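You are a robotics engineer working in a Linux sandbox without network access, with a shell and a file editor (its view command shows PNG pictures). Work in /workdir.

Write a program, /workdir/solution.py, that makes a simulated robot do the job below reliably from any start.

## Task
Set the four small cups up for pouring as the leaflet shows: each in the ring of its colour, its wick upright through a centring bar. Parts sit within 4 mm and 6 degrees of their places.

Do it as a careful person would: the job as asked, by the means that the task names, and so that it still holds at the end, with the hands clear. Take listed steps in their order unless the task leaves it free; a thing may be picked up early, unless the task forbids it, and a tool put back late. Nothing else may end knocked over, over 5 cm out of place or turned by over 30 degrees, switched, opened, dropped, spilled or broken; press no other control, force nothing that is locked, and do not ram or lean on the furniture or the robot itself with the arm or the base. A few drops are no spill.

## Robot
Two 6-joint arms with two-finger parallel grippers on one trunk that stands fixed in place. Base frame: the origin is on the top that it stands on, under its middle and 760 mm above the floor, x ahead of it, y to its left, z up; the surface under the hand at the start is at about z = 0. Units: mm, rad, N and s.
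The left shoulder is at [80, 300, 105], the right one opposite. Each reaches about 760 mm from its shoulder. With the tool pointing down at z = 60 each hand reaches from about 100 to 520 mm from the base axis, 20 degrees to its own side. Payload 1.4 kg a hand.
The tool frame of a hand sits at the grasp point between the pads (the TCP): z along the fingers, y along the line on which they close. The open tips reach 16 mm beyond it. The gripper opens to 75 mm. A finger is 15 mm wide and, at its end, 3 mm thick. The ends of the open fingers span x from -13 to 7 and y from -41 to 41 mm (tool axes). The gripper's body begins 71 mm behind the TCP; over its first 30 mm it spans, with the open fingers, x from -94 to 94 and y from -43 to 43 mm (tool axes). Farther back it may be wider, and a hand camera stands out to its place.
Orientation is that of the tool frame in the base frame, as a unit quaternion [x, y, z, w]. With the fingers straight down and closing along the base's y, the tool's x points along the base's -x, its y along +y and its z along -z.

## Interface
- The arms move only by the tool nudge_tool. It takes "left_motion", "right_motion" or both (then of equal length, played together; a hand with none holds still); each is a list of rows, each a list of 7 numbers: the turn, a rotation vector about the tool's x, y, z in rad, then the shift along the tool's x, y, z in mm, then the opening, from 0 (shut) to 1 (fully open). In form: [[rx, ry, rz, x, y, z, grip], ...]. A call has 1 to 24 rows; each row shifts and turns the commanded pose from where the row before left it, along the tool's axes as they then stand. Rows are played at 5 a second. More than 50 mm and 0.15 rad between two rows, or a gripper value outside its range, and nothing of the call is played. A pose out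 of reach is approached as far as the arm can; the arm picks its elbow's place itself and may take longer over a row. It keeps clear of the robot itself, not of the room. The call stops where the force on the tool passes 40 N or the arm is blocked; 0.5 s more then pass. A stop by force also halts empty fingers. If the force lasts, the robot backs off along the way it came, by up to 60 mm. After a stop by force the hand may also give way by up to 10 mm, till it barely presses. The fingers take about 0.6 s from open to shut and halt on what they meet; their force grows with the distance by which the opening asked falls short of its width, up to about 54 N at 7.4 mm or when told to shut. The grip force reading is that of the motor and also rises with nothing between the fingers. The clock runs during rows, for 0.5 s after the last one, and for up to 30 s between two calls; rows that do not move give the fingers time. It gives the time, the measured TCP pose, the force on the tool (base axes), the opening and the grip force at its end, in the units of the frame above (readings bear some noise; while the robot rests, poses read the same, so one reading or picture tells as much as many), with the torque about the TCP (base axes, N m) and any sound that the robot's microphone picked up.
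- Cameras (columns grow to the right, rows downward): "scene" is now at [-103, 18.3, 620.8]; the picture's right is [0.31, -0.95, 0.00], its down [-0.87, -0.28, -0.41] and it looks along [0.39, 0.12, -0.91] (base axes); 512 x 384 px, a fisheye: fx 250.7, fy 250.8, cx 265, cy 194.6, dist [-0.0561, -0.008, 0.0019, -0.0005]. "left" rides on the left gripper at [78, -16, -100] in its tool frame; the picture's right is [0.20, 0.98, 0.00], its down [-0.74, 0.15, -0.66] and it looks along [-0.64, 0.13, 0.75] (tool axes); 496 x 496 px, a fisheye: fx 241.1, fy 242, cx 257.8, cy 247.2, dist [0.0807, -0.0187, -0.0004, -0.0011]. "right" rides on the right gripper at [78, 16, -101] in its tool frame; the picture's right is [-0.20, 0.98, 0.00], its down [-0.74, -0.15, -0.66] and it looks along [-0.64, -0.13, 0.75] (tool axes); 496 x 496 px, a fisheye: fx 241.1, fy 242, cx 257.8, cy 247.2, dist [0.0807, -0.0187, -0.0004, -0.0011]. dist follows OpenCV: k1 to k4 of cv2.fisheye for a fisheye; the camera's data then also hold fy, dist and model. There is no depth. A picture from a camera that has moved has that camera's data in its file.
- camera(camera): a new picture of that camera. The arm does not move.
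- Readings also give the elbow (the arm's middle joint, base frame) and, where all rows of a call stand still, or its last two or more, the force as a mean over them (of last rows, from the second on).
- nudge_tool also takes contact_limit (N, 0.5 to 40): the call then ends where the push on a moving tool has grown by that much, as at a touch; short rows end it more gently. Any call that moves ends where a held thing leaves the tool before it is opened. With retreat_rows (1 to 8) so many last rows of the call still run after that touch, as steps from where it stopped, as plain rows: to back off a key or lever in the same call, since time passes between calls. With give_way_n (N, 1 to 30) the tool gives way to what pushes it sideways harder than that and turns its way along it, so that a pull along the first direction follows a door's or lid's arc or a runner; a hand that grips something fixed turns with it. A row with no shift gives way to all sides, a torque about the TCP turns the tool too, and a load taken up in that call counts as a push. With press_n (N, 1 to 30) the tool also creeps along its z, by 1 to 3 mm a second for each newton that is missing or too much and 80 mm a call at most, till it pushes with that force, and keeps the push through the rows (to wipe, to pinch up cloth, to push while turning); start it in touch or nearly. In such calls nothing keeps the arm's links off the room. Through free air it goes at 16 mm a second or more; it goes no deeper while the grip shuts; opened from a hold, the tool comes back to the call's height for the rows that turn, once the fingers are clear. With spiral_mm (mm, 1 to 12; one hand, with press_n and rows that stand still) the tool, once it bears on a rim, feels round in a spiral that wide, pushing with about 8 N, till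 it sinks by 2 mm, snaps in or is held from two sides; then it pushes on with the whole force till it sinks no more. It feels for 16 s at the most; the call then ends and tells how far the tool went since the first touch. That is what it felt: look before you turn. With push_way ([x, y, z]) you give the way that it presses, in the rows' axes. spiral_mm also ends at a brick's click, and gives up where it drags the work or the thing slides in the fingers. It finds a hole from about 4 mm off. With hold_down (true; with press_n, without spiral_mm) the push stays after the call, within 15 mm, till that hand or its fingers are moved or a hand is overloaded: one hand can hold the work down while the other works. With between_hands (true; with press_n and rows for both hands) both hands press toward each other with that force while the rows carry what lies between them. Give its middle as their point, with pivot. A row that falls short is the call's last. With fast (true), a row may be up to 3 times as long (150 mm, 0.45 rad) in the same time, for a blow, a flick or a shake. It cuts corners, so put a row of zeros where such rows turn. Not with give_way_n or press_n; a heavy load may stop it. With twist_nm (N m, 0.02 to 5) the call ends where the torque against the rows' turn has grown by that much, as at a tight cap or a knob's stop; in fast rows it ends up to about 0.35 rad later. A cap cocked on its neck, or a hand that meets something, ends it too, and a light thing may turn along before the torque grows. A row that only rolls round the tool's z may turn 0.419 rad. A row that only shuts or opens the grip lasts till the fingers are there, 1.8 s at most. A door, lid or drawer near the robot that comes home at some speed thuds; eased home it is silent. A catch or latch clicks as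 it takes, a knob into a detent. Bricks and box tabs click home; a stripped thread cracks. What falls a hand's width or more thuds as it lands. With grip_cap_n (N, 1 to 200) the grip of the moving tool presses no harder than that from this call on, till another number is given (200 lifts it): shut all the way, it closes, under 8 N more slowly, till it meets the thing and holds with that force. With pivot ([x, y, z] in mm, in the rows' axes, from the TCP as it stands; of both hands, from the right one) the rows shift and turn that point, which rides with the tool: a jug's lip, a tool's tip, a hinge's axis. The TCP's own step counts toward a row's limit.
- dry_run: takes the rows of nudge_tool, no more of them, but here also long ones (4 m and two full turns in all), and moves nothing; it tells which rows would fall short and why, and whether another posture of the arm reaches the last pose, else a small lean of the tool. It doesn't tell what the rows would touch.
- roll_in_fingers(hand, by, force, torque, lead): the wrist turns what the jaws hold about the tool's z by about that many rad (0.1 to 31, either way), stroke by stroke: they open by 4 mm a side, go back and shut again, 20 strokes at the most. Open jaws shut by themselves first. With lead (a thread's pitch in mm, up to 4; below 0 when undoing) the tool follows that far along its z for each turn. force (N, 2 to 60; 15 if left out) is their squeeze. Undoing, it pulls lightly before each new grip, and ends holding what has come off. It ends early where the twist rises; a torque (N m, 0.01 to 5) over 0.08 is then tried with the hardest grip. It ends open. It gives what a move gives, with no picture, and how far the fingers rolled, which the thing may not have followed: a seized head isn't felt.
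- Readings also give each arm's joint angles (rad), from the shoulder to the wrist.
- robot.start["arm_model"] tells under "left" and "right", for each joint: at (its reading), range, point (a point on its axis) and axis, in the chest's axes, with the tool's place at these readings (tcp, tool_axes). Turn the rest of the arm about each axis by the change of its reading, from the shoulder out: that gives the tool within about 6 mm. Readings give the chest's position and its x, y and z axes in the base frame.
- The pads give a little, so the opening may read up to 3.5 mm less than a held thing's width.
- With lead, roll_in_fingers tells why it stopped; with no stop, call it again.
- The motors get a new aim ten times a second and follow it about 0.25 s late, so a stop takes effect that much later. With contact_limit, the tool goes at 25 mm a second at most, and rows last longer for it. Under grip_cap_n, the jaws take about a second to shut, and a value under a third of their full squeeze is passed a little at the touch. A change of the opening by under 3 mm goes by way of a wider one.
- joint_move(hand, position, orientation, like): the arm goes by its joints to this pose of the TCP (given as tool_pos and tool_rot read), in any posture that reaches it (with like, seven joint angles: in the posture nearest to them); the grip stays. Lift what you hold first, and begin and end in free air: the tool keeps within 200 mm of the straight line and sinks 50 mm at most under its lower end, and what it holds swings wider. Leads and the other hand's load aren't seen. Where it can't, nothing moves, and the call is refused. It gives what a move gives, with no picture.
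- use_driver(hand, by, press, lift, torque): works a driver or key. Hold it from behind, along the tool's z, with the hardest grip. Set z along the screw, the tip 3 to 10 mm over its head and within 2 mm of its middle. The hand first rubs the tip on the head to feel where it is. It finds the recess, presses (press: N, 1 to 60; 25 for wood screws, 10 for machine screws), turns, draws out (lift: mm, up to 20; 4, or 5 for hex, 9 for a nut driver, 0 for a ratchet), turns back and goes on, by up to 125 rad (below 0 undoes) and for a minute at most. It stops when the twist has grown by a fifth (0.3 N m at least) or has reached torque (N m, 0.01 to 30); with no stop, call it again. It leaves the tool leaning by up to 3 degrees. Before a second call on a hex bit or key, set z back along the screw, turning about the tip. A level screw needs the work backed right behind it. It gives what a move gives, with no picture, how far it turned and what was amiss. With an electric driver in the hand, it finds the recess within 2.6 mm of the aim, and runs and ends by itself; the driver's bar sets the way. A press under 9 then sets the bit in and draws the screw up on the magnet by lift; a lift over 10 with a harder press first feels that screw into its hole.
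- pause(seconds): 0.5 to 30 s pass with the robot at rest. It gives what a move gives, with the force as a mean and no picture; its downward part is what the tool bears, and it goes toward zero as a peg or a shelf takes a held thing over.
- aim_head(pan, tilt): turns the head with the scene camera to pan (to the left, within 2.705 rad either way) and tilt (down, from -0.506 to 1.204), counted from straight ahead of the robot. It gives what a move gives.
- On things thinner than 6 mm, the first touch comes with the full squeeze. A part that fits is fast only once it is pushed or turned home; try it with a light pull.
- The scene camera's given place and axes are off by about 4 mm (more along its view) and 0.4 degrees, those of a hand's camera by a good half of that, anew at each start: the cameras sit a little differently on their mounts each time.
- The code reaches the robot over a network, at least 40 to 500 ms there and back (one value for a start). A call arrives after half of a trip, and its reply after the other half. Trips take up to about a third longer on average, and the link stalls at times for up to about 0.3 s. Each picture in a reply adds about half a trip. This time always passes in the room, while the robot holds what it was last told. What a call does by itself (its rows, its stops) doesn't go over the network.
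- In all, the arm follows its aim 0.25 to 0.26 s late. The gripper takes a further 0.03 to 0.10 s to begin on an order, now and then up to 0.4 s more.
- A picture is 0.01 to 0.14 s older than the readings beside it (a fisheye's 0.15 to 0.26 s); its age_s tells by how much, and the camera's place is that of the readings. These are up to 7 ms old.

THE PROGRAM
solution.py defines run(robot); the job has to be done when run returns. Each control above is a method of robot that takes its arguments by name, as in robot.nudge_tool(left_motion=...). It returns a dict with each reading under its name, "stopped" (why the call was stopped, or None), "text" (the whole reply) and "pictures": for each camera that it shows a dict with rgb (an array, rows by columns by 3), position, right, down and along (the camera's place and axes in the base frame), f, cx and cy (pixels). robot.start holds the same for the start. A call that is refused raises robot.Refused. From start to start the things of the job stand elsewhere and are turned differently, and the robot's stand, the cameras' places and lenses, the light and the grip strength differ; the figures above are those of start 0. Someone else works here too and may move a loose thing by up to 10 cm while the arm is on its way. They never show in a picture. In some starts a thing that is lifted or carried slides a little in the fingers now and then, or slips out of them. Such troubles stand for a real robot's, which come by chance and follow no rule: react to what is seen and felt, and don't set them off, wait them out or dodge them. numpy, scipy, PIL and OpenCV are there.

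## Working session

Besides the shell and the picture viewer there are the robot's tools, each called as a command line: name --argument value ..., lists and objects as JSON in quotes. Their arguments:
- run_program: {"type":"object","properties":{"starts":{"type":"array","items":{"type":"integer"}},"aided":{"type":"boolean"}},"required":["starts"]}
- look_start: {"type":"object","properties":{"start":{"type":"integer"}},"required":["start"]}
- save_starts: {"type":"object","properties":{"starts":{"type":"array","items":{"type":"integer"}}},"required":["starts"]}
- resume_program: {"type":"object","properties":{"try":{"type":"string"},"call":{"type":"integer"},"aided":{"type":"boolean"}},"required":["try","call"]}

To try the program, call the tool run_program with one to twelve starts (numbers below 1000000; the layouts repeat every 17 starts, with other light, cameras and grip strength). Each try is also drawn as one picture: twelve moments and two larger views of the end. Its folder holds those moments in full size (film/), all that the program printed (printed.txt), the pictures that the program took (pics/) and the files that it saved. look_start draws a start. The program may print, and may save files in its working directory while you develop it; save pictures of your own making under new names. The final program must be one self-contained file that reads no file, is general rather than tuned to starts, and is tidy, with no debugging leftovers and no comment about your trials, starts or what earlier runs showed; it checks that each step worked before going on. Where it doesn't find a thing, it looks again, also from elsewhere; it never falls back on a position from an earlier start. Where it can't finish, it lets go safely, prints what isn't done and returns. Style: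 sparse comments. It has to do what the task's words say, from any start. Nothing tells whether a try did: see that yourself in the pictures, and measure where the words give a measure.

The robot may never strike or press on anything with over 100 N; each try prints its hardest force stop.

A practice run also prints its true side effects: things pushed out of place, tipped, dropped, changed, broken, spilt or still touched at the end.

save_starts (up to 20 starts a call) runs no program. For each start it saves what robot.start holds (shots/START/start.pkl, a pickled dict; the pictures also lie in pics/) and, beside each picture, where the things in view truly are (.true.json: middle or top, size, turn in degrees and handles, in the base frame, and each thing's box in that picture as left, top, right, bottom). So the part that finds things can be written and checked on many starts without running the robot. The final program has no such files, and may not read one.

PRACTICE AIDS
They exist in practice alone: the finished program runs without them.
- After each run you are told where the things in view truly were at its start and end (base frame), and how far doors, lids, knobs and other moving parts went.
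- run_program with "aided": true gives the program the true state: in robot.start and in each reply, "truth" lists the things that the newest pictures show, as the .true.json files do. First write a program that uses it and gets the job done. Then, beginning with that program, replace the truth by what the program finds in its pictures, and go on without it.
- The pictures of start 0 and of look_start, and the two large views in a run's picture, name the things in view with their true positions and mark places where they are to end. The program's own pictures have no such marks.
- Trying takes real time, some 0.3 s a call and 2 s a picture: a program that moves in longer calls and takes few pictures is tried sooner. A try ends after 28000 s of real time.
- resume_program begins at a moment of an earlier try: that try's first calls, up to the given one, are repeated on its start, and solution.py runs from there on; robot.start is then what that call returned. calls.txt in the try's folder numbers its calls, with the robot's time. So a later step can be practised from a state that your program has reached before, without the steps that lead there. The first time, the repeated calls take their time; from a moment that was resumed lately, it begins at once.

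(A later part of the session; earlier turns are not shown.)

```bash
cd /workdir; cat src/e_room.py src/f_world.py src/g_plan.py
```

```text
# ---------------------------------------------------------------- height maps

CELL, CORNER, CELLS = 2.0, np.array([-200.0, -950.0]), np.array([500, 950])


def lookup(heights, P):
    i = np.clip(((P[..., :2] - CORNER) / CELL + 0.5).astype(int), 0, CELLS - 1)
    return heights[i[..., 0], i[..., 1]]


def raster(parts, floor):
    """A height map of convex parts, each painted over the earlier ones at the height of its top."""
    heights = np.full(CELLS, floor, np.float32)
    for P in parts:
        outline = cv2.convexHull(np.int32(np.round((P[:, 1::-1] - CORNER[::-1]) / CELL * 16)))
        cv2.fillConvexPoly(heights, outline, float(P[:, 2].max()), shift=4)
    return heights


def disc(radius):
    return cv2.getStructuringElement(cv2.MORPH_ELLIPSE, (2 * radius + 1,) * 2)


def clutter_in(view, known):
    """How high unknown things may rise. The table is what no sharp edge in the view cuts off from a known thing."""
    view = view.without([thing.outline for thing in known], 4)
    smooth = np.log(cv2.medianBlur(cv2.morphologyEx(view.rgb, cv2.MORPH_CLOSE, disc(1)), 5) + 15)
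    slope = np.hypot(*(np.linalg.norm(cv2.Sobel(smooth, -1, k, 1 - k), axis=-1) for k in (0, 1))) / 8
    edges = cv2.dilate(np.uint8((slope > 0.06) & (view.open > 0)), disc(5))
    regions = cv2.connectedComponents(1 - edges, connectivity=4)[1]
    u, v = np.int32(np.clip(view.project(np.array([thing.centre for thing in known])), 0, np.array(edges.shape[::-1]) - 1)).T
    odd = 1 - cv2.dilate(np.uint8(np.isin(regions, regions[v, u]) & (regions > 0)), disc(6))
    odd = np.float32(cv2.morphologyEx(odd, cv2.MORPH_OPEN, disc(2)))
    P = grid(*[CORNER[k] + CELL * np.arange(0, CELLS[k], 2) for k in (0, 1)], [0])
    inside = [view.probe(odd, P + z * Z)[0] > 0.5 for z in range(0, 300, 15)]
    heights = 15 * np.cumprod(inside, 0).sum(0).reshape(CELLS // 2)
    return cv2.dilate(np.float32(heights).repeat(2, 0).repeat(2, 1), disc(3))


def way_up(T):
    """The direction nearest to straight up in which the fingers slide off what is between them."""
    return unit(Z - T[..., 2, 1, None] * T[..., :3, 1])


class Room:
    """What a hand has to keep clear of."""

    def __init__(self, parts, floor, clutter):
        heights = raster(sorted(parts, key=lambda P: P[:, 2].max()), floor)
        self.low = floor + BOARD_TOP + 3
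        self.near, self.wide, self.far = (cv2.dilate(heights, disc(radius)) for radius in (1, 3, 8))
        self.clutter = clutter

    def intrusion(self, P):
        return (lookup(self.clutter, P) > np.maximum(P[..., 2], 0)).mean(-1)

    def rate(self, arm, tools, opening, hover, slant):
        """Costs of tool poses: infinite out of reach, in collision or with the jaws slanted by more than slant."""
        flat = tools.reshape(-1, 4, 4)
        costs = np.full(len(flat), np.inf)
        fit = np.flatnonzero((flat[:, 2, 2] < -0.25) & (np.abs(flat[:, 2, 1]) < np.sin(np.radians(slant))))
        if len(fit):
            q, margin = arm.solve(flat[fit])
            margin = np.minimum(margin, arm.solve(shift(hover * way_up(flat[fit])) @ flat[fit])[1])
            fit, q, margin = fit[margin > 0], q[margin > 0], margin[margin > 0]
        parts = hand_parts(arm.hand, opening)
        fingers, hand = np.vstack(parts[:2]), np.vstack(parts[2:])
        for first in range(0, len(fit), 1000):
            some = slice(first, first + 1000)
            T = flat[fit[some]]
            P, Q = apply(T, fingers), apply(T, hand)
            gap = np.minimum((P[..., 2] - lookup(self.near, P)).min(1), (Q[..., 2] - lookup(self.wide, Q)).min(1) - 7)
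            P = np.hstack([P, Q])
            beside = lookup(self.far, P)
            reach = np.linalg.norm((T[:, :3, 3] - arm.chain.base)[:, :2], axis=1)
            cost = (np.minimum(40 * (ramp(beside - P[..., 2], -12, 0) * (beside > self.low)).mean(1), 2.5)
                    + 30 * self.intrusion(P) + 2 * ramp(-gap, -1, 2)
                    + 1.5 * (ramp(-margin[some], -0.12, 0) + ramp(reach, 500, 600))
                    + (angle(T[:, :3, 2], -Z) / 42) ** 3 + 3 * np.abs(T[:, 2, 1]) + 0.25 * np.abs(q[some, 5]))
            costs[fit[some]] = np.where(gap > -2.5, cost, np.inf)
        return costs.reshape(tools.shape[:-2])
# ---------------------------------------------------------------- what is where

AHEAD = np.array([250.0, 0, 0])


class World:
    """The things of the job, where they were last seen, and the search for them in pictures."""

    def __init__(self, bases):
        self.rng = np.random.default_rng(0)
        self.bases = np.array(bases)
        self.jig, self.boards = Jig(), []
        self.cups, self.wicks, self.bars = [Cup(c) for c in RINGS], [Wick() for _ in RINGS], [Bar() for _ in RINGS]
        self.stages = self.cups, self.wicks, self.bars
        self.loose = self.cups + self.wicks + self.bars
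        self.clutter = self.depth = np.zeros(CELLS, np.float32)
        self.held, self.shunned = None, []
        # The table's height as the hand last saw it; the arms' remaining errors make it vary from place to place.
        self.floor = 0.0

    def known(self, *besides):
        return [thing for thing in (self.jig, *self.boards, *self.loose)
                if thing.T is not None and thing is not self.held and thing not in besides]

    def seated(self, ring):
        return [thing for thing in self.loose if thing.ring == ring]

    def place(self, thing, ring):
        return self.jig.T @ shift(self.jig.rings[ring] + thing.place)

    def off_place(self, thing, ring):
        return np.linalg.norm(thing.centre - apply(self.place(thing, ring), thing.middle))

    def on_jig(self, thing):
        return (np.abs(apply(inv(self.jig.T), thing.centre)[:2]) < JIG_HALF).all()

    def in_cup(self, thing):
        return thing in self.wicks and any(cup.ring and self.off_place(thing, cup.ring) < CUP_MOUTH for cup in self.cups)

    def move_jig(self, T):
        for thing in self.known(self.jig, *self.boards):
            if self.on_jig(thing):
                thing.T = T @ inv(self.jig.T) @ thing.T
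        self.jig.T = T

    def map_clutter(self, view):
        self.clutter = clutter_in(view, self.known())
        self.depth = CELL * cv2.distanceTransform(np.uint8(self.clutter > 0), cv2.DIST_L2, 3)

    def settler(self, thing):
        """A function that lowers or lifts poses of a thing until it touches what is below."""
        parts = []
        if thing in self.loose:
            parts = [apply(slab.T, slab.hull * [0.97, 0.97, 1]) for slab in (*self.boards, self.jig)]
            parts += [apply(self.jig.T, at + circle(16) * (POCKET_R + 2) - POCKET * Z) for at in self.jig.rings.values()]
            for cup in self.cups:
                if cup.ring and cup is not thing:
                    parts += [cup.outline, apply(cup.T, circle(16) * (CUP_MOUTH - 4) + CUP_FLOOR * Z)]
        ground = raster(parts, self.floor)

        def settle(T):
            P = apply(T, thing.hull)
            return shift((lookup(ground, P) - P[..., 2]).max(-1)[..., None] * Z) @ T
        return settle

    def toward(self, thing, view):
        """A view without what stands between the camera and a thing."""
        far = np.linalg.norm(thing.centre - view.eye) if thing in self.loose else np.inf
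        others = [other for other in self.known(thing) if other.sure and other.outline[:, 2].max() > thing.outline[:, 2].min() + 3]
        around = [other for other in others if np.linalg.norm((other.centre - thing.centre)[:2]) < 20 and far < np.inf]
        view = view.without([other.outline for other in others
                             if other not in around and np.linalg.norm(other.centre - view.eye) < far])
        view.holes = [(apply(self.jig.T, at), POCKET_R + 1) for at in self.jig.rings.values()] * (thing in self.cups)
        if thing in self.wicks:
            view = view.without([apply(other.T, P) for other in around if other in self.cups for P in Cup.bead], 1)
            view.holes = [(apply(other.T, CUP_H * Z), CUP_MOUTH - 1) for other in around if other in self.cups]
            view.holes += [(apply(other.T, BAR_H * Z), 5) for other in around if other in self.bars]
        if thing in self.cups:
            view = view.without([other.outline for other in around if other in self.bars])
        return view

    def refine(self, thing, views, T):
        """The edge fit of a resting thing; where that is middling, also of the poses that look much the same."""
        fit = self.fit_resting(thing, views, T)
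        others = [self.fit_resting(thing, views, fit.T @ R) for R in thing.lookalikes if 0.3 < fit.support < 0.66]
        return max([fit, *others], key=lambda each: each.support + 0.06 * (each is fit))

    def fit_resting(self, thing, views, T):
        """An edge fit, tried again level if it is nearly so."""
        fit = fit_one(thing, views, T, np.array([8, 8, 2.5, 4, 4, 6]))
        ups = thing.rests[:, 2, :3] if isinstance(thing, Bar) else thing.rests[:1, 2, :3]
        up = ups[np.argmin(angle(ups, fit.T[2, :3]))]
        tilt = angle(up, fit.T[2, :3])
        if tilt > 14:
            return fit
        level = about(apply(fit.T, thing.middle), align(spin(fit.T, up), Z)) @ fit.T
        drop, ray = (self.settler(thing)(level) - level)[2, 3], level[:3, 3] - views[-1].eye
        settled = shift(ray * drop / ray[2]) @ level
        if isinstance(thing, Wick) and abs(drop) < 16:
            return fit_one(thing, views, settled, np.array([6, 6, 0.3, 1.2, 1.2, 5]), reaches=(4, 3, 2, 2))
        for T in [settled] * bool(abs(drop) < 5) + [level]:
            other = fit_one(thing, views, T, np.array([6, 6, 1.5, 0.5, 0.5, 5]), reaches=(4, 3, 2, 2))
            if other.support > fit.support - (0.08 if tilt < 4.5 else 0.05):
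                return other
        return other if tilt < 4.5 else fit

    def plausible(self, P):
        """Whether loose things can be at these points: within reach, and neither on the robot nor deep in clutter."""
        reach = np.linalg.norm(P[..., None, :] - self.bases, axis=-1).min(-1)
        return (reach < 580) & (reach > 55) & (np.linalg.norm(P[..., :2], axis=-1) > 55) & (lookup(self.depth, P) < 60)

    def chances(self, thing, P):
        """How likely a thing is at points: near where it was last seen, or on the board for its kind."""
        board = self.boards[0 if thing in self.cups else -1].centre if self.boards else AHEAD
        last = board if thing.T is None else thing.centre
        return sum(share * np.exp(-np.linalg.norm(P - at, axis=-1) / 100) for share, at in ((1, last), (0.2, board)))

    def candidates(self, thing, view, near, radius):
        """Distinct poses at which a thing may lie, with their scores, best first."""
        settle = self.settler(thing)
        T = propose(thing, view, near, radius, self.rng, settle, 12000)
        if thing in self.loose:
            T = T[self.plausible(apply(T, thing.middle))]
        if not len(T):
            return []
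        T, scores = climb(thing, [view], T, thing.spread, self.rng, settle)
        centres, found = apply(T, thing.middle), []
        for i in range(len(T)):
            if all(np.linalg.norm(centres[i] - centres[j]) > 12 or T[i, :3, 2] @ T[j, :3, 2] < 0.9 for j in found):
                found.append(i)
        return [(T[i], scores[i]) for i in found]

    def search(self, thing, view, near, radius, leeway=0.0):
        """Looks for a loose thing round a point, leaving out those that are accounted for."""
        others = [other for other in self.known(thing) if other.sure or other is self.jig and not thing.tries]
        view = view.without([other.outline for other in others
                             if type(other) is type(thing) or not (other.ring or other in self.wicks)])
        view.holes = [(apply(cup.T, CUP_H * Z), CUP_MOUTH - 3) for cup in self.cups if cup.ring and thing in self.wicks]
        guesses = self.candidates(thing, view, near, radius)
        if thing.T is not None:
            guesses.append((thing.T, thing.score(view, thing.T[None])[0]))
        guesses = [(T, score) for T, score in guesses if score > thing.least_score * (1 - 2 * leeway)]
        best, thing.sure = -leeway, False
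        for T, score in sorted(guesses, key=lambda guess: thing.doubt(view, guess[0]) - guess[1])[:6]:
            fit = self.refine(thing, [view], T)
            merit = fit.support + 0.6 * score - thing.doubt(view, fit.T) - thing.least_merit
            if (merit > best and fit.support > thing.least_support + 0.04 and fit.seen > 0.5
                    and self.plausible(apply(fit.T, thing.middle))):
                best, thing.T, thing.sure, thing.vague = merit, fit.T, True, merit < 0.1
        return thing.sure

    def nudged(self, thing, views, T):
        """The best coarse pose of a thing that lies as at T, up to a finger's width away."""
        x = self.rng.normal(size=(1500, 6)) * [7, 7, 2, 0.5, 0.5, 3]
        x[::3, 3:5] *= 30 if self.on_jig(thing) else 1
        tries = about(T[:3, 3], pose(np.radians(x[:, 3:]), x[:, :3])) @ T
        return climb(thing, views, tries, np.array([2, 2, 0.5, 1, 1, 2]), self.rng, keep=10, rounds=5)[0][0]

    def track(self, thing, *views, leeway=0.0, guesses=()):
        """Updates a thing that lies about where it was, or is guessed to be; says whether it does."""
        views, guesses = [self.toward(thing, view) for view in views], [*guesses, thing.T]
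        fits = [self.refine(thing, views, T) for T in (*guesses, self.nudged(thing, views, guesses[0]))]
        fit = max(fits, key=lambda fit: fit.support + 0.04 * (fit is fits[0]))
        good = fit.support > thing.least_support - leeway and fit.seen > 0.45
        if good:
            thing.T = fit.T
        return good

    def level(self, view, point):
        """Takes the table's height at a point from the nearest board."""
        for board in sorted(self.boards, key=lambda board: np.linalg.norm(board.centre - point))[:1]:
            fit = fit_one(board, [self.toward(board, view)], board.T, np.array([8, 8, 3, 1, 1, 2]),
                          reaches=(16, 12, 8, 6, 4, 3, 2, 2))
            if fit.support > 0.45 and fit.seen > 0.2:
                height = apply(fit.T, np.clip(apply(inv(fit.T), point), -200, 200) * [1, 1, 0])[2]
                self.floor = np.clip(height - BOARD_TOP, -12, 12)
                board.T = shift(fit.T[:3, 3]) @ turn(Z, heading(fit.T[:3, 0]))
        for board in self.boards:
            board.T[2, 3] = self.floor + BOARD_TOP

    def track_jig(self, view):
        """Fits the jig with the cups that sit in it, and searches for it if it has been moved."""
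        def attempt(T):
            sights = [(self.jig, np.eye(4), self.toward(self.jig, view))]
            sights += [(cup, inv(self.jig.T) @ self.place(cup, cup.ring), self.toward(cup, view)) for cup in self.cups if cup.ring]
            fit = fit_edges(sights, T, np.array([3, 3, 1.5, 0.4, 0.4, 1]))
            return fit.T if fit.support > 0.4 and fit.seen > 0.1 else None

        before = self.jig.T
        T = attempt(before)
        if T is None:
            for guess, _ in self.candidates(self.jig, view, before[:3, 3], 160)[:2]:
                self.move_jig(guess)
                T = attempt(guess) if T is None else T
        self.move_jig(before if T is None else T)
        return T is not None

    def shows(self, view, thing):
        upper = thing.outline[thing.outline[:, 2] >= thing.centre[2]]
        return np.linalg.norm(thing.centre - view.eye) < 350 and self.toward(thing, view).probe("pale", upper)[1].mean() > 0.5

    def judge(self, thing, ring, views):
        """Whether views show a thing in its place in a ring, and a bar with the wick through it."""
        views = [view for view in views if self.shows(view, thing)][-thing.sides - 1:]
        if len(views) < thing.sides:
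            return False
        guesses = [self.place(thing, ring)] if self.off_place(thing, ring) > 3 else []
        thing.sure = self.track(thing, *views, leeway=0.07, guesses=guesses)
        miss = inv(self.place(thing, ring)) @ thing.T
        turned = thing in self.bars and abs(miss[1, 0]) > np.sin(np.radians(4.5))
        placed = thing.sure and self.off_place(thing, ring) < (5 if thing in self.cups else 3.2) and angle(miss[:3, 2], Z) < 4.5
        thing.ring = ring if placed and not turned else None
        if not thing.ring or thing not in self.bars:
            return bool(thing.ring)
        wick = min(self.wicks, key=lambda wick: self.off_place(wick, ring))
        T = shift((thing.centre - wick.centre) * [1, 1, 0]) @ wick.T
        stub = fit_one(Stub(), [self.toward(wick, view) for view in views], T, np.ones(6), reaches=(3, 2, 2))
        wick.ring = ring if stub.support > 0.35 else None
        return bool(wick.ring)

    def refresh(self, view, *besides):
        """Updates the things off the jig that a view shows from close by."""
        for thing in self.known(*besides):
            if (thing.sure and not self.on_jig(thing) and np.linalg.norm(thing.centre - view.eye) < 350
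                    and view.probe("pale", thing.outline)[1].mean() > 0.3):
                self.track(thing, view)
# ---------------------------------------------------------------- planning

Plan = namedtuple("Plan", "cost arm tool outcome final")
STAY_PRICE = 3.0


def apart(A, B):
    """How far two poses differ, in mm at the hand's size."""
    return np.linalg.norm((A - B)[..., :3, :] * [60, 60, 60, 1], axis=(-1, -2))


class Planner:
    """Chooses arms and grasps that take a thing to its place, if need be by way of stays on the boards."""

    def __init__(self, world, arms, thing, ring):
        self.world, self.arms, self.thing, self.ring = world, arms, thing, ring
        self.stays = self.floor = None

    def room(self, arm, ring=None):
        besides = self.thing, *[other for other in self.world.seated(ring) if ring and isinstance(self.thing, Bar)]
        return room_for(arm, self.world, besides)

    def rate(self, arm, poses, grasps, releasing, ring=None, lax=False):
        """Tool poses and their costs by pose, turn and grasp. Lax allows for a grip that is not quite as planned."""
        tools = (poses[:, None] @ self.thing.turns)[:, :, None] @ grasps
        hover = 16 if lax else min(self.thing.hover, 45) if ring else 30
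        opening, slant = (self.thing.parting, 60 + 4 * lax) if releasing else (self.thing.opening, 21)
        return tools, self.room(arm, ring).rate(arm, shift(4 * lax * Z) @ tools, opening, hover, slant)

    def finishing(self, arm, grasps):
        if self.ring is None:
            return np.full(len(grasps), np.inf)
        return self.rate(arm, self.world.place(self.thing, self.ring)[None], grasps, True, self.ring)[1].min((0, 1))

    def work_out_stays(self):
        """Poses to let go at, the resting poses they lead to, the cost from there on, and that of getting there."""
        thing, settle = self.thing, self.world.settler(self.thing)
        room, self.floor = self.room(self.arms[0]), self.world.floor
        spots = np.vstack([apply(board.T, grid([-52, 0, 52], [-81, -27, 27, 81], [0])) for board in self.world.boards])
        own = [thing.centre for board in self.world.boards if (abs(apply(inv(board.T), thing.centre)[:2]) < BOARD_HALF - 40).all()]
        berth = grid(*[np.linspace(-thing.berth, thing.berth, 7)] * 2, [0])
        spots = [spot for spot in (*spots, *own) if (lookup(room.far, spot + berth) < room.low).all()]
        if not spots:
            raise Setback("no room on the boards")
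        poses = shift(spots)[:, None, None] @ np.array(thing.stays) @ shift(-thing.middle)
        releases, outcomes = np.swapaxes(settle(poses.reshape(-1, 2, 4, 4)), 0, 1)
        releases[:, 2, 3] += 5 * (angle(releases[:, :3, 2], outcomes[:, :3, 2]) > 1)
        leave, take = (np.array([self.rate(arm, T, thing.grasps, releasing)[1].min(1) for arm in self.arms])
                       for T, releasing in ((releases, True), (outcomes, False)))
        onward = np.array([self.finishing(arm, thing.grasps) for arm in self.arms])
        for _ in range(3):
            values = STAY_PRICE + (take + thing.prices + (onward[:, None] if self.ring else 0)).min((0, 2))
            onward = np.minimum(onward, (leave + values[:, None]).min(1))
        self.stays = releases, outcomes, values, onward

    def pick(self, like=None):
        """The best grasp of the thing as it lies, with a liking for that of an earlier plan and none for failed ones."""
        thing, plans = self.thing, []
        T = thing.squared(thing.T)
        grounding = shift(np.clip((self.world.settler(thing)(T) - T)[2, 3], -10, 10) * Z)
        for (k, arm), (skew, price) in product(enumerate(self.arms), thing.skews):
            tools, costs = self.rate(arm, (grounding @ T)[None], thing.grasps @ skew, False)
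            tools = inv(grounding) @ tools
            costs = costs + thing.prices + price + (self.stays[3][k] if self.stays else self.finishing(arm, thing.grasps))
            for tried in thing.tries:
                costs += 2 * ramp(-apart(tools, tried), -40, -10)
            if like:
                costs += (arm is not like.arm) + np.minimum(np.linalg.norm(tools[..., :3, :3] - like.tool[:3, :3], axis=(-1, -2)) * 2, 1)
            best = np.unravel_index(np.argmin(costs), costs.shape)
            plans.append(Plan(costs[best], arm, tools[best], tools[best] @ inv(thing.grasps[best[2]]), False))
        plan = min(plans, key=lambda plan: plan.cost)
        if plan.cost > STAY_PRICE + 2 and not self.stays:
            self.work_out_stays()
            return self.pick(like)
        return plan

    def put(self, arm, seat, like=None):
        """The best tool pose to let go at, for a thing that sits in the fingers at seat."""
        options = [(self.world.place(self.thing, self.ring)[None],) * 2 + (np.zeros(1), self.ring)] if self.ring else []
        if self.stays:
            releases, outcomes = shift((self.world.floor - self.floor) * Z) @ np.array(self.stays[:2])
            far, *snags = (np.linalg.norm(outcomes[:, :2, 3] - at[:2], axis=1) for at in (arm.tool[:3, 3], *self.world.shunned))
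            options.append((releases, outcomes, self.stays[2] + far / 400 + 5 * (np.array([far + 70, *snags]) < 70).any(0), None))
        plan = Plan(np.inf, arm, None, None, False)
        for releases, outcomes, values, ring in options:
            tools, costs = self.rate(arm, releases, inv(seat)[None], True, ring, lax=True)
            costs = costs + values[:, None, None]
            if like:
                costs += np.minimum(np.linalg.norm((tools - like.tool)[..., :3, :] * [2, 2, 2, 0.02], axis=(-1, -2)), 1.5)
            best = np.unravel_index(np.argmin(costs), costs.shape)
            if costs[best] < plan.cost:
                plan = Plan(costs[best], arm, tools[best], outcomes[best[0]], bool(ring))
        if plan.cost > STAY_PRICE + 2 and not self.stays:
            self.work_out_stays()
            return self.put(arm, seat, like)
        return plan


def room_for(arm, world, besides=()):
    """The room as one arm finds it: the things, the mast, both arms' bases and the other arm."""
    parts = [thing.outline for thing in world.known(*besides)] + arm.other.outline(arm.other.home)
    parts += [circle(16) * 28 + 110 * Z, circle(16) * 50 + 14 * Z]
    for base in world.bases:
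        parts += [base + circle(16) * 38 + [8, 0, 140], base + box((-38, -102, 0), (38, 102, 8), 300)]
    return Room(parts, world.floor, world.clutter)
```

```bash
cd /workdir; cat src/a_geom.py | head -90; cat dev/wrap.py; cat dev/tr.sh; ls runs | tail -12
```

```text
"""Sets four casting cups up for pouring: cups into their rings, then wicks, then centring bars."""
from collections import namedtuple
from contextlib import suppress
from copy import copy
from itertools import product

import cv2
import numpy as np
from scipy.ndimage import gaussian_filter1d
from scipy.optimize import least_squares
from scipy.spatial.transform import Rotation

HANDS = ("left", "right")
SIDE = {"left": 1, "right": -1}
JOINTS = [0, 1, 3, 4, 5, 6]
X, Y, Z = np.eye(3)

# Sizes in mm. The jig's frame lies on its top, with x from the orange ring to the blue one.
RINGS = {"orange": (-1, 1), "blue": (1, 1), "green": (-1, -1), "pink": (1, -1)}
RING_STEP, RING_R, JIG_HALF, JIG_TOP, POCKET, POCKET_R = 47.0, 35.8, 95.0, 28.0, 18.0, 24.6
RIM_R, RIM_Z = 25.0, 1.1
BOARD_HALF, BOARD_TOP = np.array([100.0, 130.0]), 9.0
CUP_H, CUP_FOOT, CUP_MOUTH, CUP_BEAD, CUP_FLOOR = 62.0, 21.0, 29.4, 1.2, 4.0
WICK_H, WICK_R, TAB_R = 85.5, 1.4, 10.0
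BAR_L, BAR_W, BAR_H, BOSS_L, BOSS_H, HOLE_R, FUNNEL_R = 37.8, 7.8, 10.7, 23.9, 3.1, 2.5, 5.5


# ---------------------------------------------------------------- geometry

def unit(v):
    v = np.asarray(v, float)
    return v / (np.linalg.norm(v, axis=-1, keepdims=True) + 1e-12)


def dot(a, b):
    return (a * b).sum(-1)


def pose(rot=(0, 0, 0), pos=(0, 0, 0)):
    """Transforms from rotation vectors and positions; both broadcast."""
    rot, pos = np.broadcast_arrays(np.asarray(rot, float), np.asarray(pos, float))
    T = np.zeros(rot.shape[:-1] + (4, 4))
    T[..., :3, :3] = Rotation.from_rotvec(rot.reshape(-1, 3).copy()).as_matrix().reshape(rot.shape + (3,))
    T[..., :3, 3] = pos
    T[..., 3, 3] = 1
    return T


def shift(pos):
    T = np.zeros(np.shape(pos)[:-1] + (4, 4)) + np.eye(4)
    T[..., :3, 3] = pos
    return T


def turn(axis, degrees):
    return pose(np.radians(degrees)[..., None] * np.asarray(axis, float))


def about(point, T):
    return shift(point) @ T @ shift(-np.asarray(point))


def from_axes(axes, pos):
    u, _, v = np.linalg.svd(np.array(axes, float).T)
    T = shift(pos)
    T[:3, :3] = u @ v
    return T


def inv(T):
    return np.linalg.inv(T)


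def rotvec(T):
    return Rotation.from_matrix(T[..., :3, :3]).as_rotvec()


def spin(T, v):
    return np.asarray(v, float) @ np.swapaxes(T[..., :3, :3], -1, -2)


def apply(T, P):
    P = np.asarray(P, float)
    return spin(T, P) + (T[..., :3, 3] if P.ndim == 1 else T[..., None, :3, 3])


def angle(a, b):
    return np.degrees(np.arccos(np.clip(dot(unit(a), unit(b)), -1, 1)))


# ================= development logging only
import pickle as _pk, time as _tm, traceback as _tb
CHEAT = False; MAXCALLS = 900
np.set_printoptions(precision=1, suppress=True, linewidth=200)
_L = dict(calls=[], looks=[], fits=[]); _S = dict(n=0, t=0, job=None, truth=None); _TR = []
_NAMES = {'small casting cup': Cup, 'short waxed wick': Wick, 'wick centring bar': Bar}
def _say(*a): _TR.append(f"[{_S['n']:3d} {_S['t']:5.0f}] " + ' '.join(map(str, a)))
def _strip(r):
    r = dict(r); r['pictures'] = {k: {a: b for a, b in p.items() if a != 'rgb'} for k, p in (r.get('pictures') or {}).items()}
    return r
class _Spy:
    def __init__(s, robot): s.r = robot; s.start = robot.start; s.Refused = robot.Refused
    def __getattr__(s, name):
        f = getattr(s.r, name)
        def call(**k):
            if _S['n'] > MAXCALLS: raise RuntimeError('dev call limit')
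            reply = f(**k); _S['n'] += 1; _S['t'] = reply.get('time_s', _S['t']) or 0
            if name == 'camera': _S['truth'] = reply.get('truth')
            _L['calls'].append((name, k, _strip(reply)))
            if reply.get('stopped'): _say('!! STOPPED', reply['stopped'])
            for line in reply.get('text', '').split('\n'):
                if any(w in line.lower() for w in ('sound', 'short', 'heard', 'thud')) and 'waxed' not in line: _say('!! TEXT', line[:200])
            return reply
        return call
def _tag(t):
    w = _S['job'].world
    return t.name if isinstance(t, (Cup, Jig)) else t.name + str([x for x in (w.wicks, w.bars, w.boards, [t]) if t in x][0].index(t))
def _vs(t, T=None):
    T = t.T if T is None else T
    if T is None: return ''
    c = apply(T, t.middle); s = f'at {c} tilt {angle(T[:3, 2], Z):.0f} yaw {heading(T[:3, 0]):.0f}'
    tr = [x for x in _S['truth'] or [] if _NAMES.get(x['name']) is type(t) or (isinstance(t, Jig) and x['name'] == 'pouring jig')]
    if tr:
        x = min(tr, key=lambda x: np.linalg.norm(np.array(x['centre']) - c))
        s += f" | err {c - x['centre'] - (14 * Z if isinstance(t, Jig) else 0)} true tilt {x.get('tilt')} yaw {x.get('yaw')}"
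    return s
def _snap():
    j = _S['job']; w = j.world
    return dict(floor=w.floor, jig=w.jig.T, boards=[b.T for b in w.boards], loose=[(t.T, t.sure, t.ring) for t in w.loose],
                held=w.loose.index(w.held) if w.held else None, seat=j.seat, taken=j.taken)
def _hook(cls, name, before=None, after=None):
    f = getattr(cls, name)
    def g(*a, **k):
        if before: before(*a, **k)
        r = f(*a, **k)
        if after: after(r, *a, **k)
        return r
    setattr(cls, name, g)
_fe = fit_edges
def fit_edges(*a, **k):
    r = _S['fit'] = _fe(*a, **k); _S.setdefault('all', []).append(r); return r
def _last(): f = _S.get('fit'); return f'sup {f.support:.2f} seen {f.seen:.2f}' if f else ''
def _desc(p):
    if p.cost == np.inf: return 'no plan'
    q, m = p.arm.solve(p.tool)
    return f"{p.arm.hand} c{p.cost:.1f} {p.tool[:3, 3]} lean {angle(p.tool[:3, 2], -Z):.0f} j6 {np.degrees(q[4]):.0f} j7 {np.degrees(q[5]):.0f} m{m:.2f} final={p.final}"
_search = World.search
def _cheat(s, t, view, near, radius):
    if isinstance(t, Cup) or not _S['truth']: return _search(s, t, view, near, radius)
    for x in sorted([x for x in _S['truth'] if _NAMES.get(x['name']) is type(t)], key=lambda x: np.linalg.norm(x['centre'] - near)):
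        c = np.array(x['centre'], float)
        if np.linalg.norm(c - view.eye) > 420 or any(o.sure and type(o) is type(t) and np.linalg.norm(o.centre - c) < 14 for o in s.known(t)): continue
        Ts = [shift(c) @ turn(Z, x['yaw']) @ turn(a, x['tilt']) @ shift(-t.middle) for a in ((X, -X, Y, -Y) if x['tilt'] > 2 else (X,))]
        t.T = Ts[0]; v = s.toward(t, view)
        f = max([s.refine(t, [v], s.nudged(t, [v], T)) for T in Ts], key=lambda f: f.support)
        t.T, t.sure = (f.T if np.linalg.norm(apply(f.T, t.middle) - c) < 14 else Ts[0]), True
        return True
    return False
if CHEAT: World.search = _cheat
_hook(Job, '__init__', after=lambda r, s, *a: _S.update(job=s))
_hook(Arm, 'look', after=lambda r, s: _L['looks'].append(dict(n=_S['n'], hand=s.hand, tool=s.tool, mount=s.mount, width=s.width, errors=s.errors, reading=s.reading, command=s.command, truth=_S['truth'], **_snap())))
_hook(Job, 'overview', after=lambda r, s: _L['looks'].append(dict(n=_S['n'], hand='scene', T=r.T, joints=[a.joints for a in s.arms], truth=_S['truth'], **_snap())))
_hook(World, 'refine', after=lambda r, *a: _S.update(fit=max(r, _S.get('best') or r, key=lambda f: f.support), best=max(r, _S.get('best') or r, key=lambda f: f.support)))
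_hook(World, 'track', before=lambda *a, **k: _S.update(best=None), after=lambda r, s, t, v, *a, **k: _say('   track', _tag(t), bool(r), _last(), _vs(t)))
_hook(World, 'search', after=lambda r, s, t, *a: _say('   search', _tag(t), r, _vs(t) if r else ''))
_hook(World, 'level', after=lambda r, s, *a: _say('   level', f'{s.floor:.1f}', _last()))
_hook(World, 'track_jig', after=lambda r, s, v: _say('   jig', r, _last(), _vs(s.jig)))
_hook(Job, 'feel', before=lambda *a: _S.update(all=[]), after=lambda r, s, arm, v: _say('   feel', 'sup', *[f'{f.support:.2f}' for f in _S['all']], f'w {arm.width:.1f} seat {s.seat[:3, 3]} z {s.seat[:3, 2] * 100}', _vs(s.world.held, arm.tool @ s.seat)))
_hook(Job, 'fetch', before=lambda s, pl, p: _say('FETCH', _tag(pl.thing), '->', pl.ring, _desc(p), _vs(pl.thing)))
_hook(Job, 'deliver', before=lambda s: _say('DELIVER'), after=lambda r, s: _say('  => ring', s.planner.thing.ring, 'in jig', apply(inv(s.world.jig.T), s.planner.thing.T[:3, 3])))
_hook(World, 'judge', after=lambda r, s, t, ring, v: _say('   judge', _tag(t), r, t.ring, len(v), 'in jig', apply(inv(s.place(t, ring)), t.centre) - t.middle, _last()))
_hook(Job, 'approach', after=lambda p, *a: _say('  approached', _desc(p)))
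_hook(Job, 'explore', before=lambda s, w, *a: _say('EXPLORE', [_tag(t) for t in w if not t.sure]) if not all(t.sure for t in w) else 0)
_hook(Job, 'recover', before=lambda s, *a: _say('RECOVER', _tb.format_exc().strip().split('\n')[-1]))
_hook(Job, 'calibrate', after=lambda r, s: _say('CALIBRATED', _vs(s.world.jig), '\n', *[a.errors * 1000 for a in s.arms]))
_hook(Arm, 'move', after=lambda r, s, *a, **k: _L.setdefault('moves', []).append((_S['n'], s.hand, s.command, s.reading, s.gains.copy(), s.motors_for(np.atleast_2d([l for l in a if len(l[0])][-1][0])[-1]) if any(len(l[0]) for l in a) else None, s.motors)))
_hook(Arm, 'aim', after=lambda r, s, T, p, *a, **k: _say('   aimed', s.miss(T, p)))
_hook(Arm, 'grip', after=lambda r, s, *a, **k: _say('   grip', round(a[0]), f'w {s.width:.1f}', 'f', _L['calls'][-1][2].get(s.hand + '_gripper_force')))
_run = run; _print = print
def print(*a): _say('PRINT', *a); _S['last'] = a
def run(robot):
    t0 = _tm.process_time()
    try: _run(_Spy(robot))
    except BaseException: _print(_tb.format_exc()[-(30 if _S['n'] > MAXCALLS else 900):])
    _print(*_S.get('last', ''))
    _say('END cpu', _tm.process_time() - t0)
    _L['start'] = _strip(robot.start); _L['end'] = _snap(); _L['clutter'] = np.uint8(_S['job'].world.clutter / 15)
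    _pk.dump(_L, open('log.pkl', 'wb')); open('trace.txt', 'w').write('\n'.join(_TR) + '\n')
#!/bin/bash
# tr.sh run from to : compact trace (only the thing being handled)
awk -F'[][ ]+' -v a=$2 -v b=$3 '$2>=a && $2<=b' /workdir/runs/$1/trace.txt | awk '/FETCH/{n=$0; sub(/.*FETCH /,"",n); sub(/ .*/,"",n)} !/ track / || index($0," track " n " ")' | grep -v "search.*False\|DELIVER" | sed -E 's/\[ +/[/g; s/ +/ /g; s/ yaw -?[0-9.]+$//; s/true tilt/tt/; s/ final=False//' | cut -c1-${4:-175}
020_start185
020_start186
021_start187
021_start188
021_start189
021_start191
021_start192
021_start194
021_start196
021_start197
021_start202
021_start203
```

```bash
cd /workdir/dev; ./tr.sh 021_start203 180 300 190
```

```text
[180 542] level -2.2 sup 0.71 seen 1.00
[180 542] search blue cup True at [295.9 125.3 32.2] tilt 86 yaw 8 | err [1.9 4.3 -1.8] tt 83
[180 542] FETCH blue cup -> blue left c6.6 [308.7 127.1 33.2] lean 4 j6 93 j7 39 m0.57 at [295.9 125.3 32.2] tilt 86 yaw 8 | err [1.9 4.3 -1.8] tt 83
[182 569] level -3.6 sup 0.84 seen 0.81
[182 569] track blue cup True sup 0.75 seen 1.00 at [293.7 125.1 28.6] tilt 85 yaw 7 | err [-0.3 4.1 -5.4] tt 83
[184 573] level -4.8 sup 0.83 seen 0.71
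[184 573] track blue cup True sup 0.87 seen 0.97 at [293.5 123.4 29.7] tilt 85 yaw 7 | err [-0.5 2.4 -4.3] tt 83
[186 575] level -4.4 sup 0.85 seen 0.59
[186 575] track blue cup True sup 0.81 seen 1.00 at [292.7 124.2 30.3] tilt 84 yaw 7 | err [-1.3 3.2 -3.7] tt 83
[186 575] approached left c6.1 [305.9 126.4 33.5] lean 34 j6 65 j7 16 m0.13
[191 582] aimed [-1.7 -0. -0.9]
[192 585] aimed [0.2 0.9 -0.9]
[193 588] grip 0 w 50.8 f 2.2
[195 590] feel sup 0.73 0.73 w 50.8 seat [35.8 -0.1 29.6] z [-78.2 -0.3 -62.3] at [292.1 138.7 80.4] tilt 77 yaw -50 | err [0.1 3.7 -4.6] tt 77
[198 597] feel sup 0.81 0.80 w 50.8 seat [35.7 0.1 29.8] z [-78.5 0. -62. ] at [279.4 -56.1 121.2] tilt 1 yaw -110 | err [1.4 -0.1 -1.8] tt 1
[198 597] jig True sup 0.58 seen 0.46 at [227.4 -18.4 26.7] tilt 1 yaw -79 | err [1.4 -0.4 -1.3] tt 0
[200 599] feel sup 0.66 0.66 w 50.8 seat [36.3 0.1 29.5] z [-78.9 0.1 -61.4] at [282.8 -55.3 68.1] tilt 0 yaw -109 | err [0.8 1.7 -2.9] tt 1
[200 599] jig True sup 0.56 seen 0.35 at [227.8 -18.2 25.7] tilt 1 yaw -79 | err [1.8 -0.2 -2.3] tt 0
[200 599] approached left c2.4 [283.3 -53.8 54.9] lean 53 j6 44 j7 -51 m0.72 final=True
[200 599] aimed [-0.5 -0.1 -1.1]
[202 604] aimed [-0.9 -0.1 0.4]
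[203 606] grip 54 w 75.1 f 0.0
[205 609] grip 75 w 75.1 f 0.1
[206 609] jig True sup 0.55 seen 0.34 at [227.7 -18.7 26. ] tilt 1 yaw -79 | err [1.7 -0.7 -2. ] tt 0
[206 609] track blue cup True sup 0.69 seen 1.00 at [282.1 -55.8 39. ] tilt 0 yaw -79 | err [1.1 0.2 -2. ] tt 0
[206 609] judge blue cup True blue 1 in jig [-0.1 -0.6 -0.8] sup 0.69 seen 1.00
[206 609] => ring blue in jig [46.2 46.6 -18.8]
[206 609] FETCH wick1 -> green right c0.3 [218.3 -351.3 90.2] lean 10 j6 93 j7 19 m0.29 at [217.9 -351. 51.8] tilt 0 yaw 171 | err [-2.1 -3. -0.2] tt 0
[210 622] level -3.0 sup 0.79 seen 0.68
[210 622] track wick1 True sup 0.74 seen 1.00 at [219.4 -351.4 48.7] tilt 1 yaw 171 | err [-0.6 -3.4 -3.3] tt 0
[212 626] level -2.4 sup 0.80 seen 0.67
[212 626] track wick1 True sup 0.78 seen 1.00 at [218.9 -350.4 49.3] tilt 2 yaw 171 | err [-1.1 -2.4 -2.7] tt 0
[212 626] approached right c0.5 [219.4 -349.7 87.8] lean 11 j6 95 j7 21 m0.30
[219 636] aimed [-1.1 -1.1 0.4]
[226 646] aimed [-1. -2. -0.2]
[227 649] grip 0 w 1.6 f 14.1
[229 650] feel sup 0.78 0.78 w 2.0 seat [15.1 -0.6 79.9] z [-18.3 1.1 -98.3] at [216.5 -352.2 77.4] tilt 2 yaw -39 | err [-0.5 -3.2 -3.6] tt 1
[231 656] feel sup 0.69 0.70 w 2.0 seat [14.7 -0.4 79.8] z [-15.3 -0.1 -98.8] at [161. 16.1 163.6] tilt 6 yaw 72 | err [2. 4.1 -0.4] tt 4
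[231 656] jig True sup 0.51 seen 0.66 at [229.3 -13.9 29. ] tilt 0 yaw -79 | err [3.3 4.1 1. ] tt 0
[233 658] feel sup 0.69 0.69 w 2.0 seat [16.3 -0.4 79.4] z [-17.1 0.5 -98.5] at [164.9 21.2 122. ] tilt 2 yaw 72 | err [2.9 2.2 -1. ] tt 3
[233 658] jig True sup 0.54 seen 0.68 at [230.2 -15.5 28.8] tilt 1 yaw -79 | err [4.2 2.5 0.8] tt 0
[233 658] approached right c0.2 [175.8 23.1 96.3] lean 10 j6 89 j7 -1 m0.42 final=True
[239 667] aimed [-5.9 -10.9 -12.1]
[240 671] PRINT the wick has met something on its way down
[240 671] RECOVER <run_path>.Setback: the wick has met something on its way down
[242 673] feel sup 0.17 0.16 0.13 0.34 0.13 0.13 0.16 0.13 0.13 0.10 0.11 0.38 0.25 0.42 0.22 0.33 0.22 0.15 0.18 0.18 0.20 0.12 0.14 w 2.0 seat [16.3 -0.4 79.4] z [-17.1 0.5 -98.5] at [168.
[244 676] feel sup 0.74 0.74 w 2.0 seat [14.7 -0.6 80.2] z [-15.9 0.2 -98.7] at [174.6 18.1 166.2] tilt 6 yaw 71 | err [3.6 4.1 -1.8] tt 5
[244 676] jig True sup 0.56 seen 0.67 at [230.3 -15.4 29. ] tilt 1 yaw -79 | err [4.3 2.6 1. ] tt 0
[246 678] feel sup 0.69 0.68 w 2.0 seat [14.6 -0.8 81.4] z [-16.5 0.3 -98.6] at [174. 19.1 121.2] tilt 0 yaw 72 | err [3. 4.1 -2.8] tt 2
[246 678] jig True sup 0.55 seen 0.68 at [230. -13.9 29.1] tilt 1 yaw -79 | err [4. 4.1 1.1] tt 0
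[246 678] approached right c0.1 [174.6 23. 98.5] lean 10 j6 89 j7 -1 m0.41 final=True
[252 687] aimed [-4. -11.2 -10.9]
[253 691] PRINT the wick has met something on its way down
[253 691] RECOVER <run_path>.Setback: the wick has met something on its way down
[255 693] feel sup 0.65 0.64 w 2.0 seat [15.9 -1.1 81.6] z [-18. 0.7 -98.4] at [161.4 -10.8 85.3] tilt 7 yaw 72 | err [3.4 3.2 -3.7] tt 10
[257 702] feel sup 0.67 0.69 w 2.0 seat [18.2 -0.8 78.6] z [-18.4 0.4 -98.3] at [228.8 -244.4 132.3] tilt 1 yaw 15 | err [0.8 -2.4 -2.7] tt 1
[257 702] level -2.4 sup 0.78 seen 0.70
[259 704] feel sup 0.73 0.71 w 2.0 seat [18.5 -0.6 78.1] z [-18.1 -0.1 -98.4] at [230.3 -243.5 81.7] tilt 1 yaw 15 | err [-0.7 -1.5 -2.3] tt 1
[259 704] level -2.2 sup 0.76 seen 0.65
[259 704] approached right c3.1 [230.1 -239.5 86.9] lean 10 j6 91 j7 4 m0.15
[265 712] aimed [0.7 -0.7 0.1]
[272 722] aimed [2.9 -0.6 0.5]
[273 724] grip 6 w 20.6 f 0.0
[275 728] grip 75 w 74.5 f 0.3
[276 728] level -2.2 sup 0.79 seen 0.65
[276 728] track wick1 True sup 0.65 seen 1.00 at [230.4 -242.5 49.6] tilt 0 yaw -0 | err [2.4 -1.5 -2.4] tt 0
[276 728] => ring None in jig [224.9 -44.3 -18.6]
[276 728] FETCH wick1 -> green right c0.3 [231.7 -242. 88. ] lean 5 j6 91 j7 3 m0.21 at [230.4 -242.5 49.6] tilt 0 yaw -0 | err [2.4 -1.5 -2.4] tt 0
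[278 730] level -2.4 sup 0.77 seen 0.71
[278 730] track wick1 True sup 0.70 seen 1.00 at [228.6 -243.4 49.4] tilt 0 yaw -0 | err [0.6 -2.4 -2.6] tt 0
[280 733] level -2.1 sup 0.78 seen 0.67
[280 733] track wick1 True sup 0.68 seen 1.00 at [230.4 -242.9 49.7] tilt 1 yaw 0 | err [2.4 -1.9 -2.3] tt 0
[280 733] approached right c0.3 [231.3 -242.4 88.1] lean 5 j6 91 j7 3 m0.20
[284 739] aimed [-0.2 -1.4 -0. ]
[289 746] aimed [0.2 -0.3 -0.8]
[290 749] grip 0 w 1.8 f 13.4
[292 751] feel sup 0.66 0.66 w 1.8 seat [10.8 -0.7 79.5] z [-8.2 0.2 -99.7] at [228.4 -244.6 80.1] tilt 1 yaw 15 | err [0.4 -1.6 -1.9] tt 0
[294 755] feel sup 0.76 0.74 w 1.8 seat [11.4 -0.2 78.6] z [-9.3 -0.2 -99.6] at [165.3 29.4 171.2] tilt 11 yaw 71 | err [2.3 2.4 0.2] tt 10
[294 755] jig True sup 0.57 seen 0.70 at [230.7 -14.6 28.8] tilt 1 yaw -79 | err [4.7 3.4 0.8] tt 0
[296 757] feel sup 0.67 0.65 w 1.8 seat [11.4 -0.2 78.7] z [-9.4 0.2 -99.6] at [164.2 21.5 120.4] tilt 1 yaw 72 | err [2.2 1.5 0.4] tt 0
[296 757] jig True sup 0.57 seen 0.70 at [230. -14.9 28.6] tilt 1 yaw -79 | err [4. 3.1 0.6] tt 0
[296 757] approached right c0.2 [176. 24.7 94.7] lean 6 j6 89 j7 -1 m0.33 final=True
```

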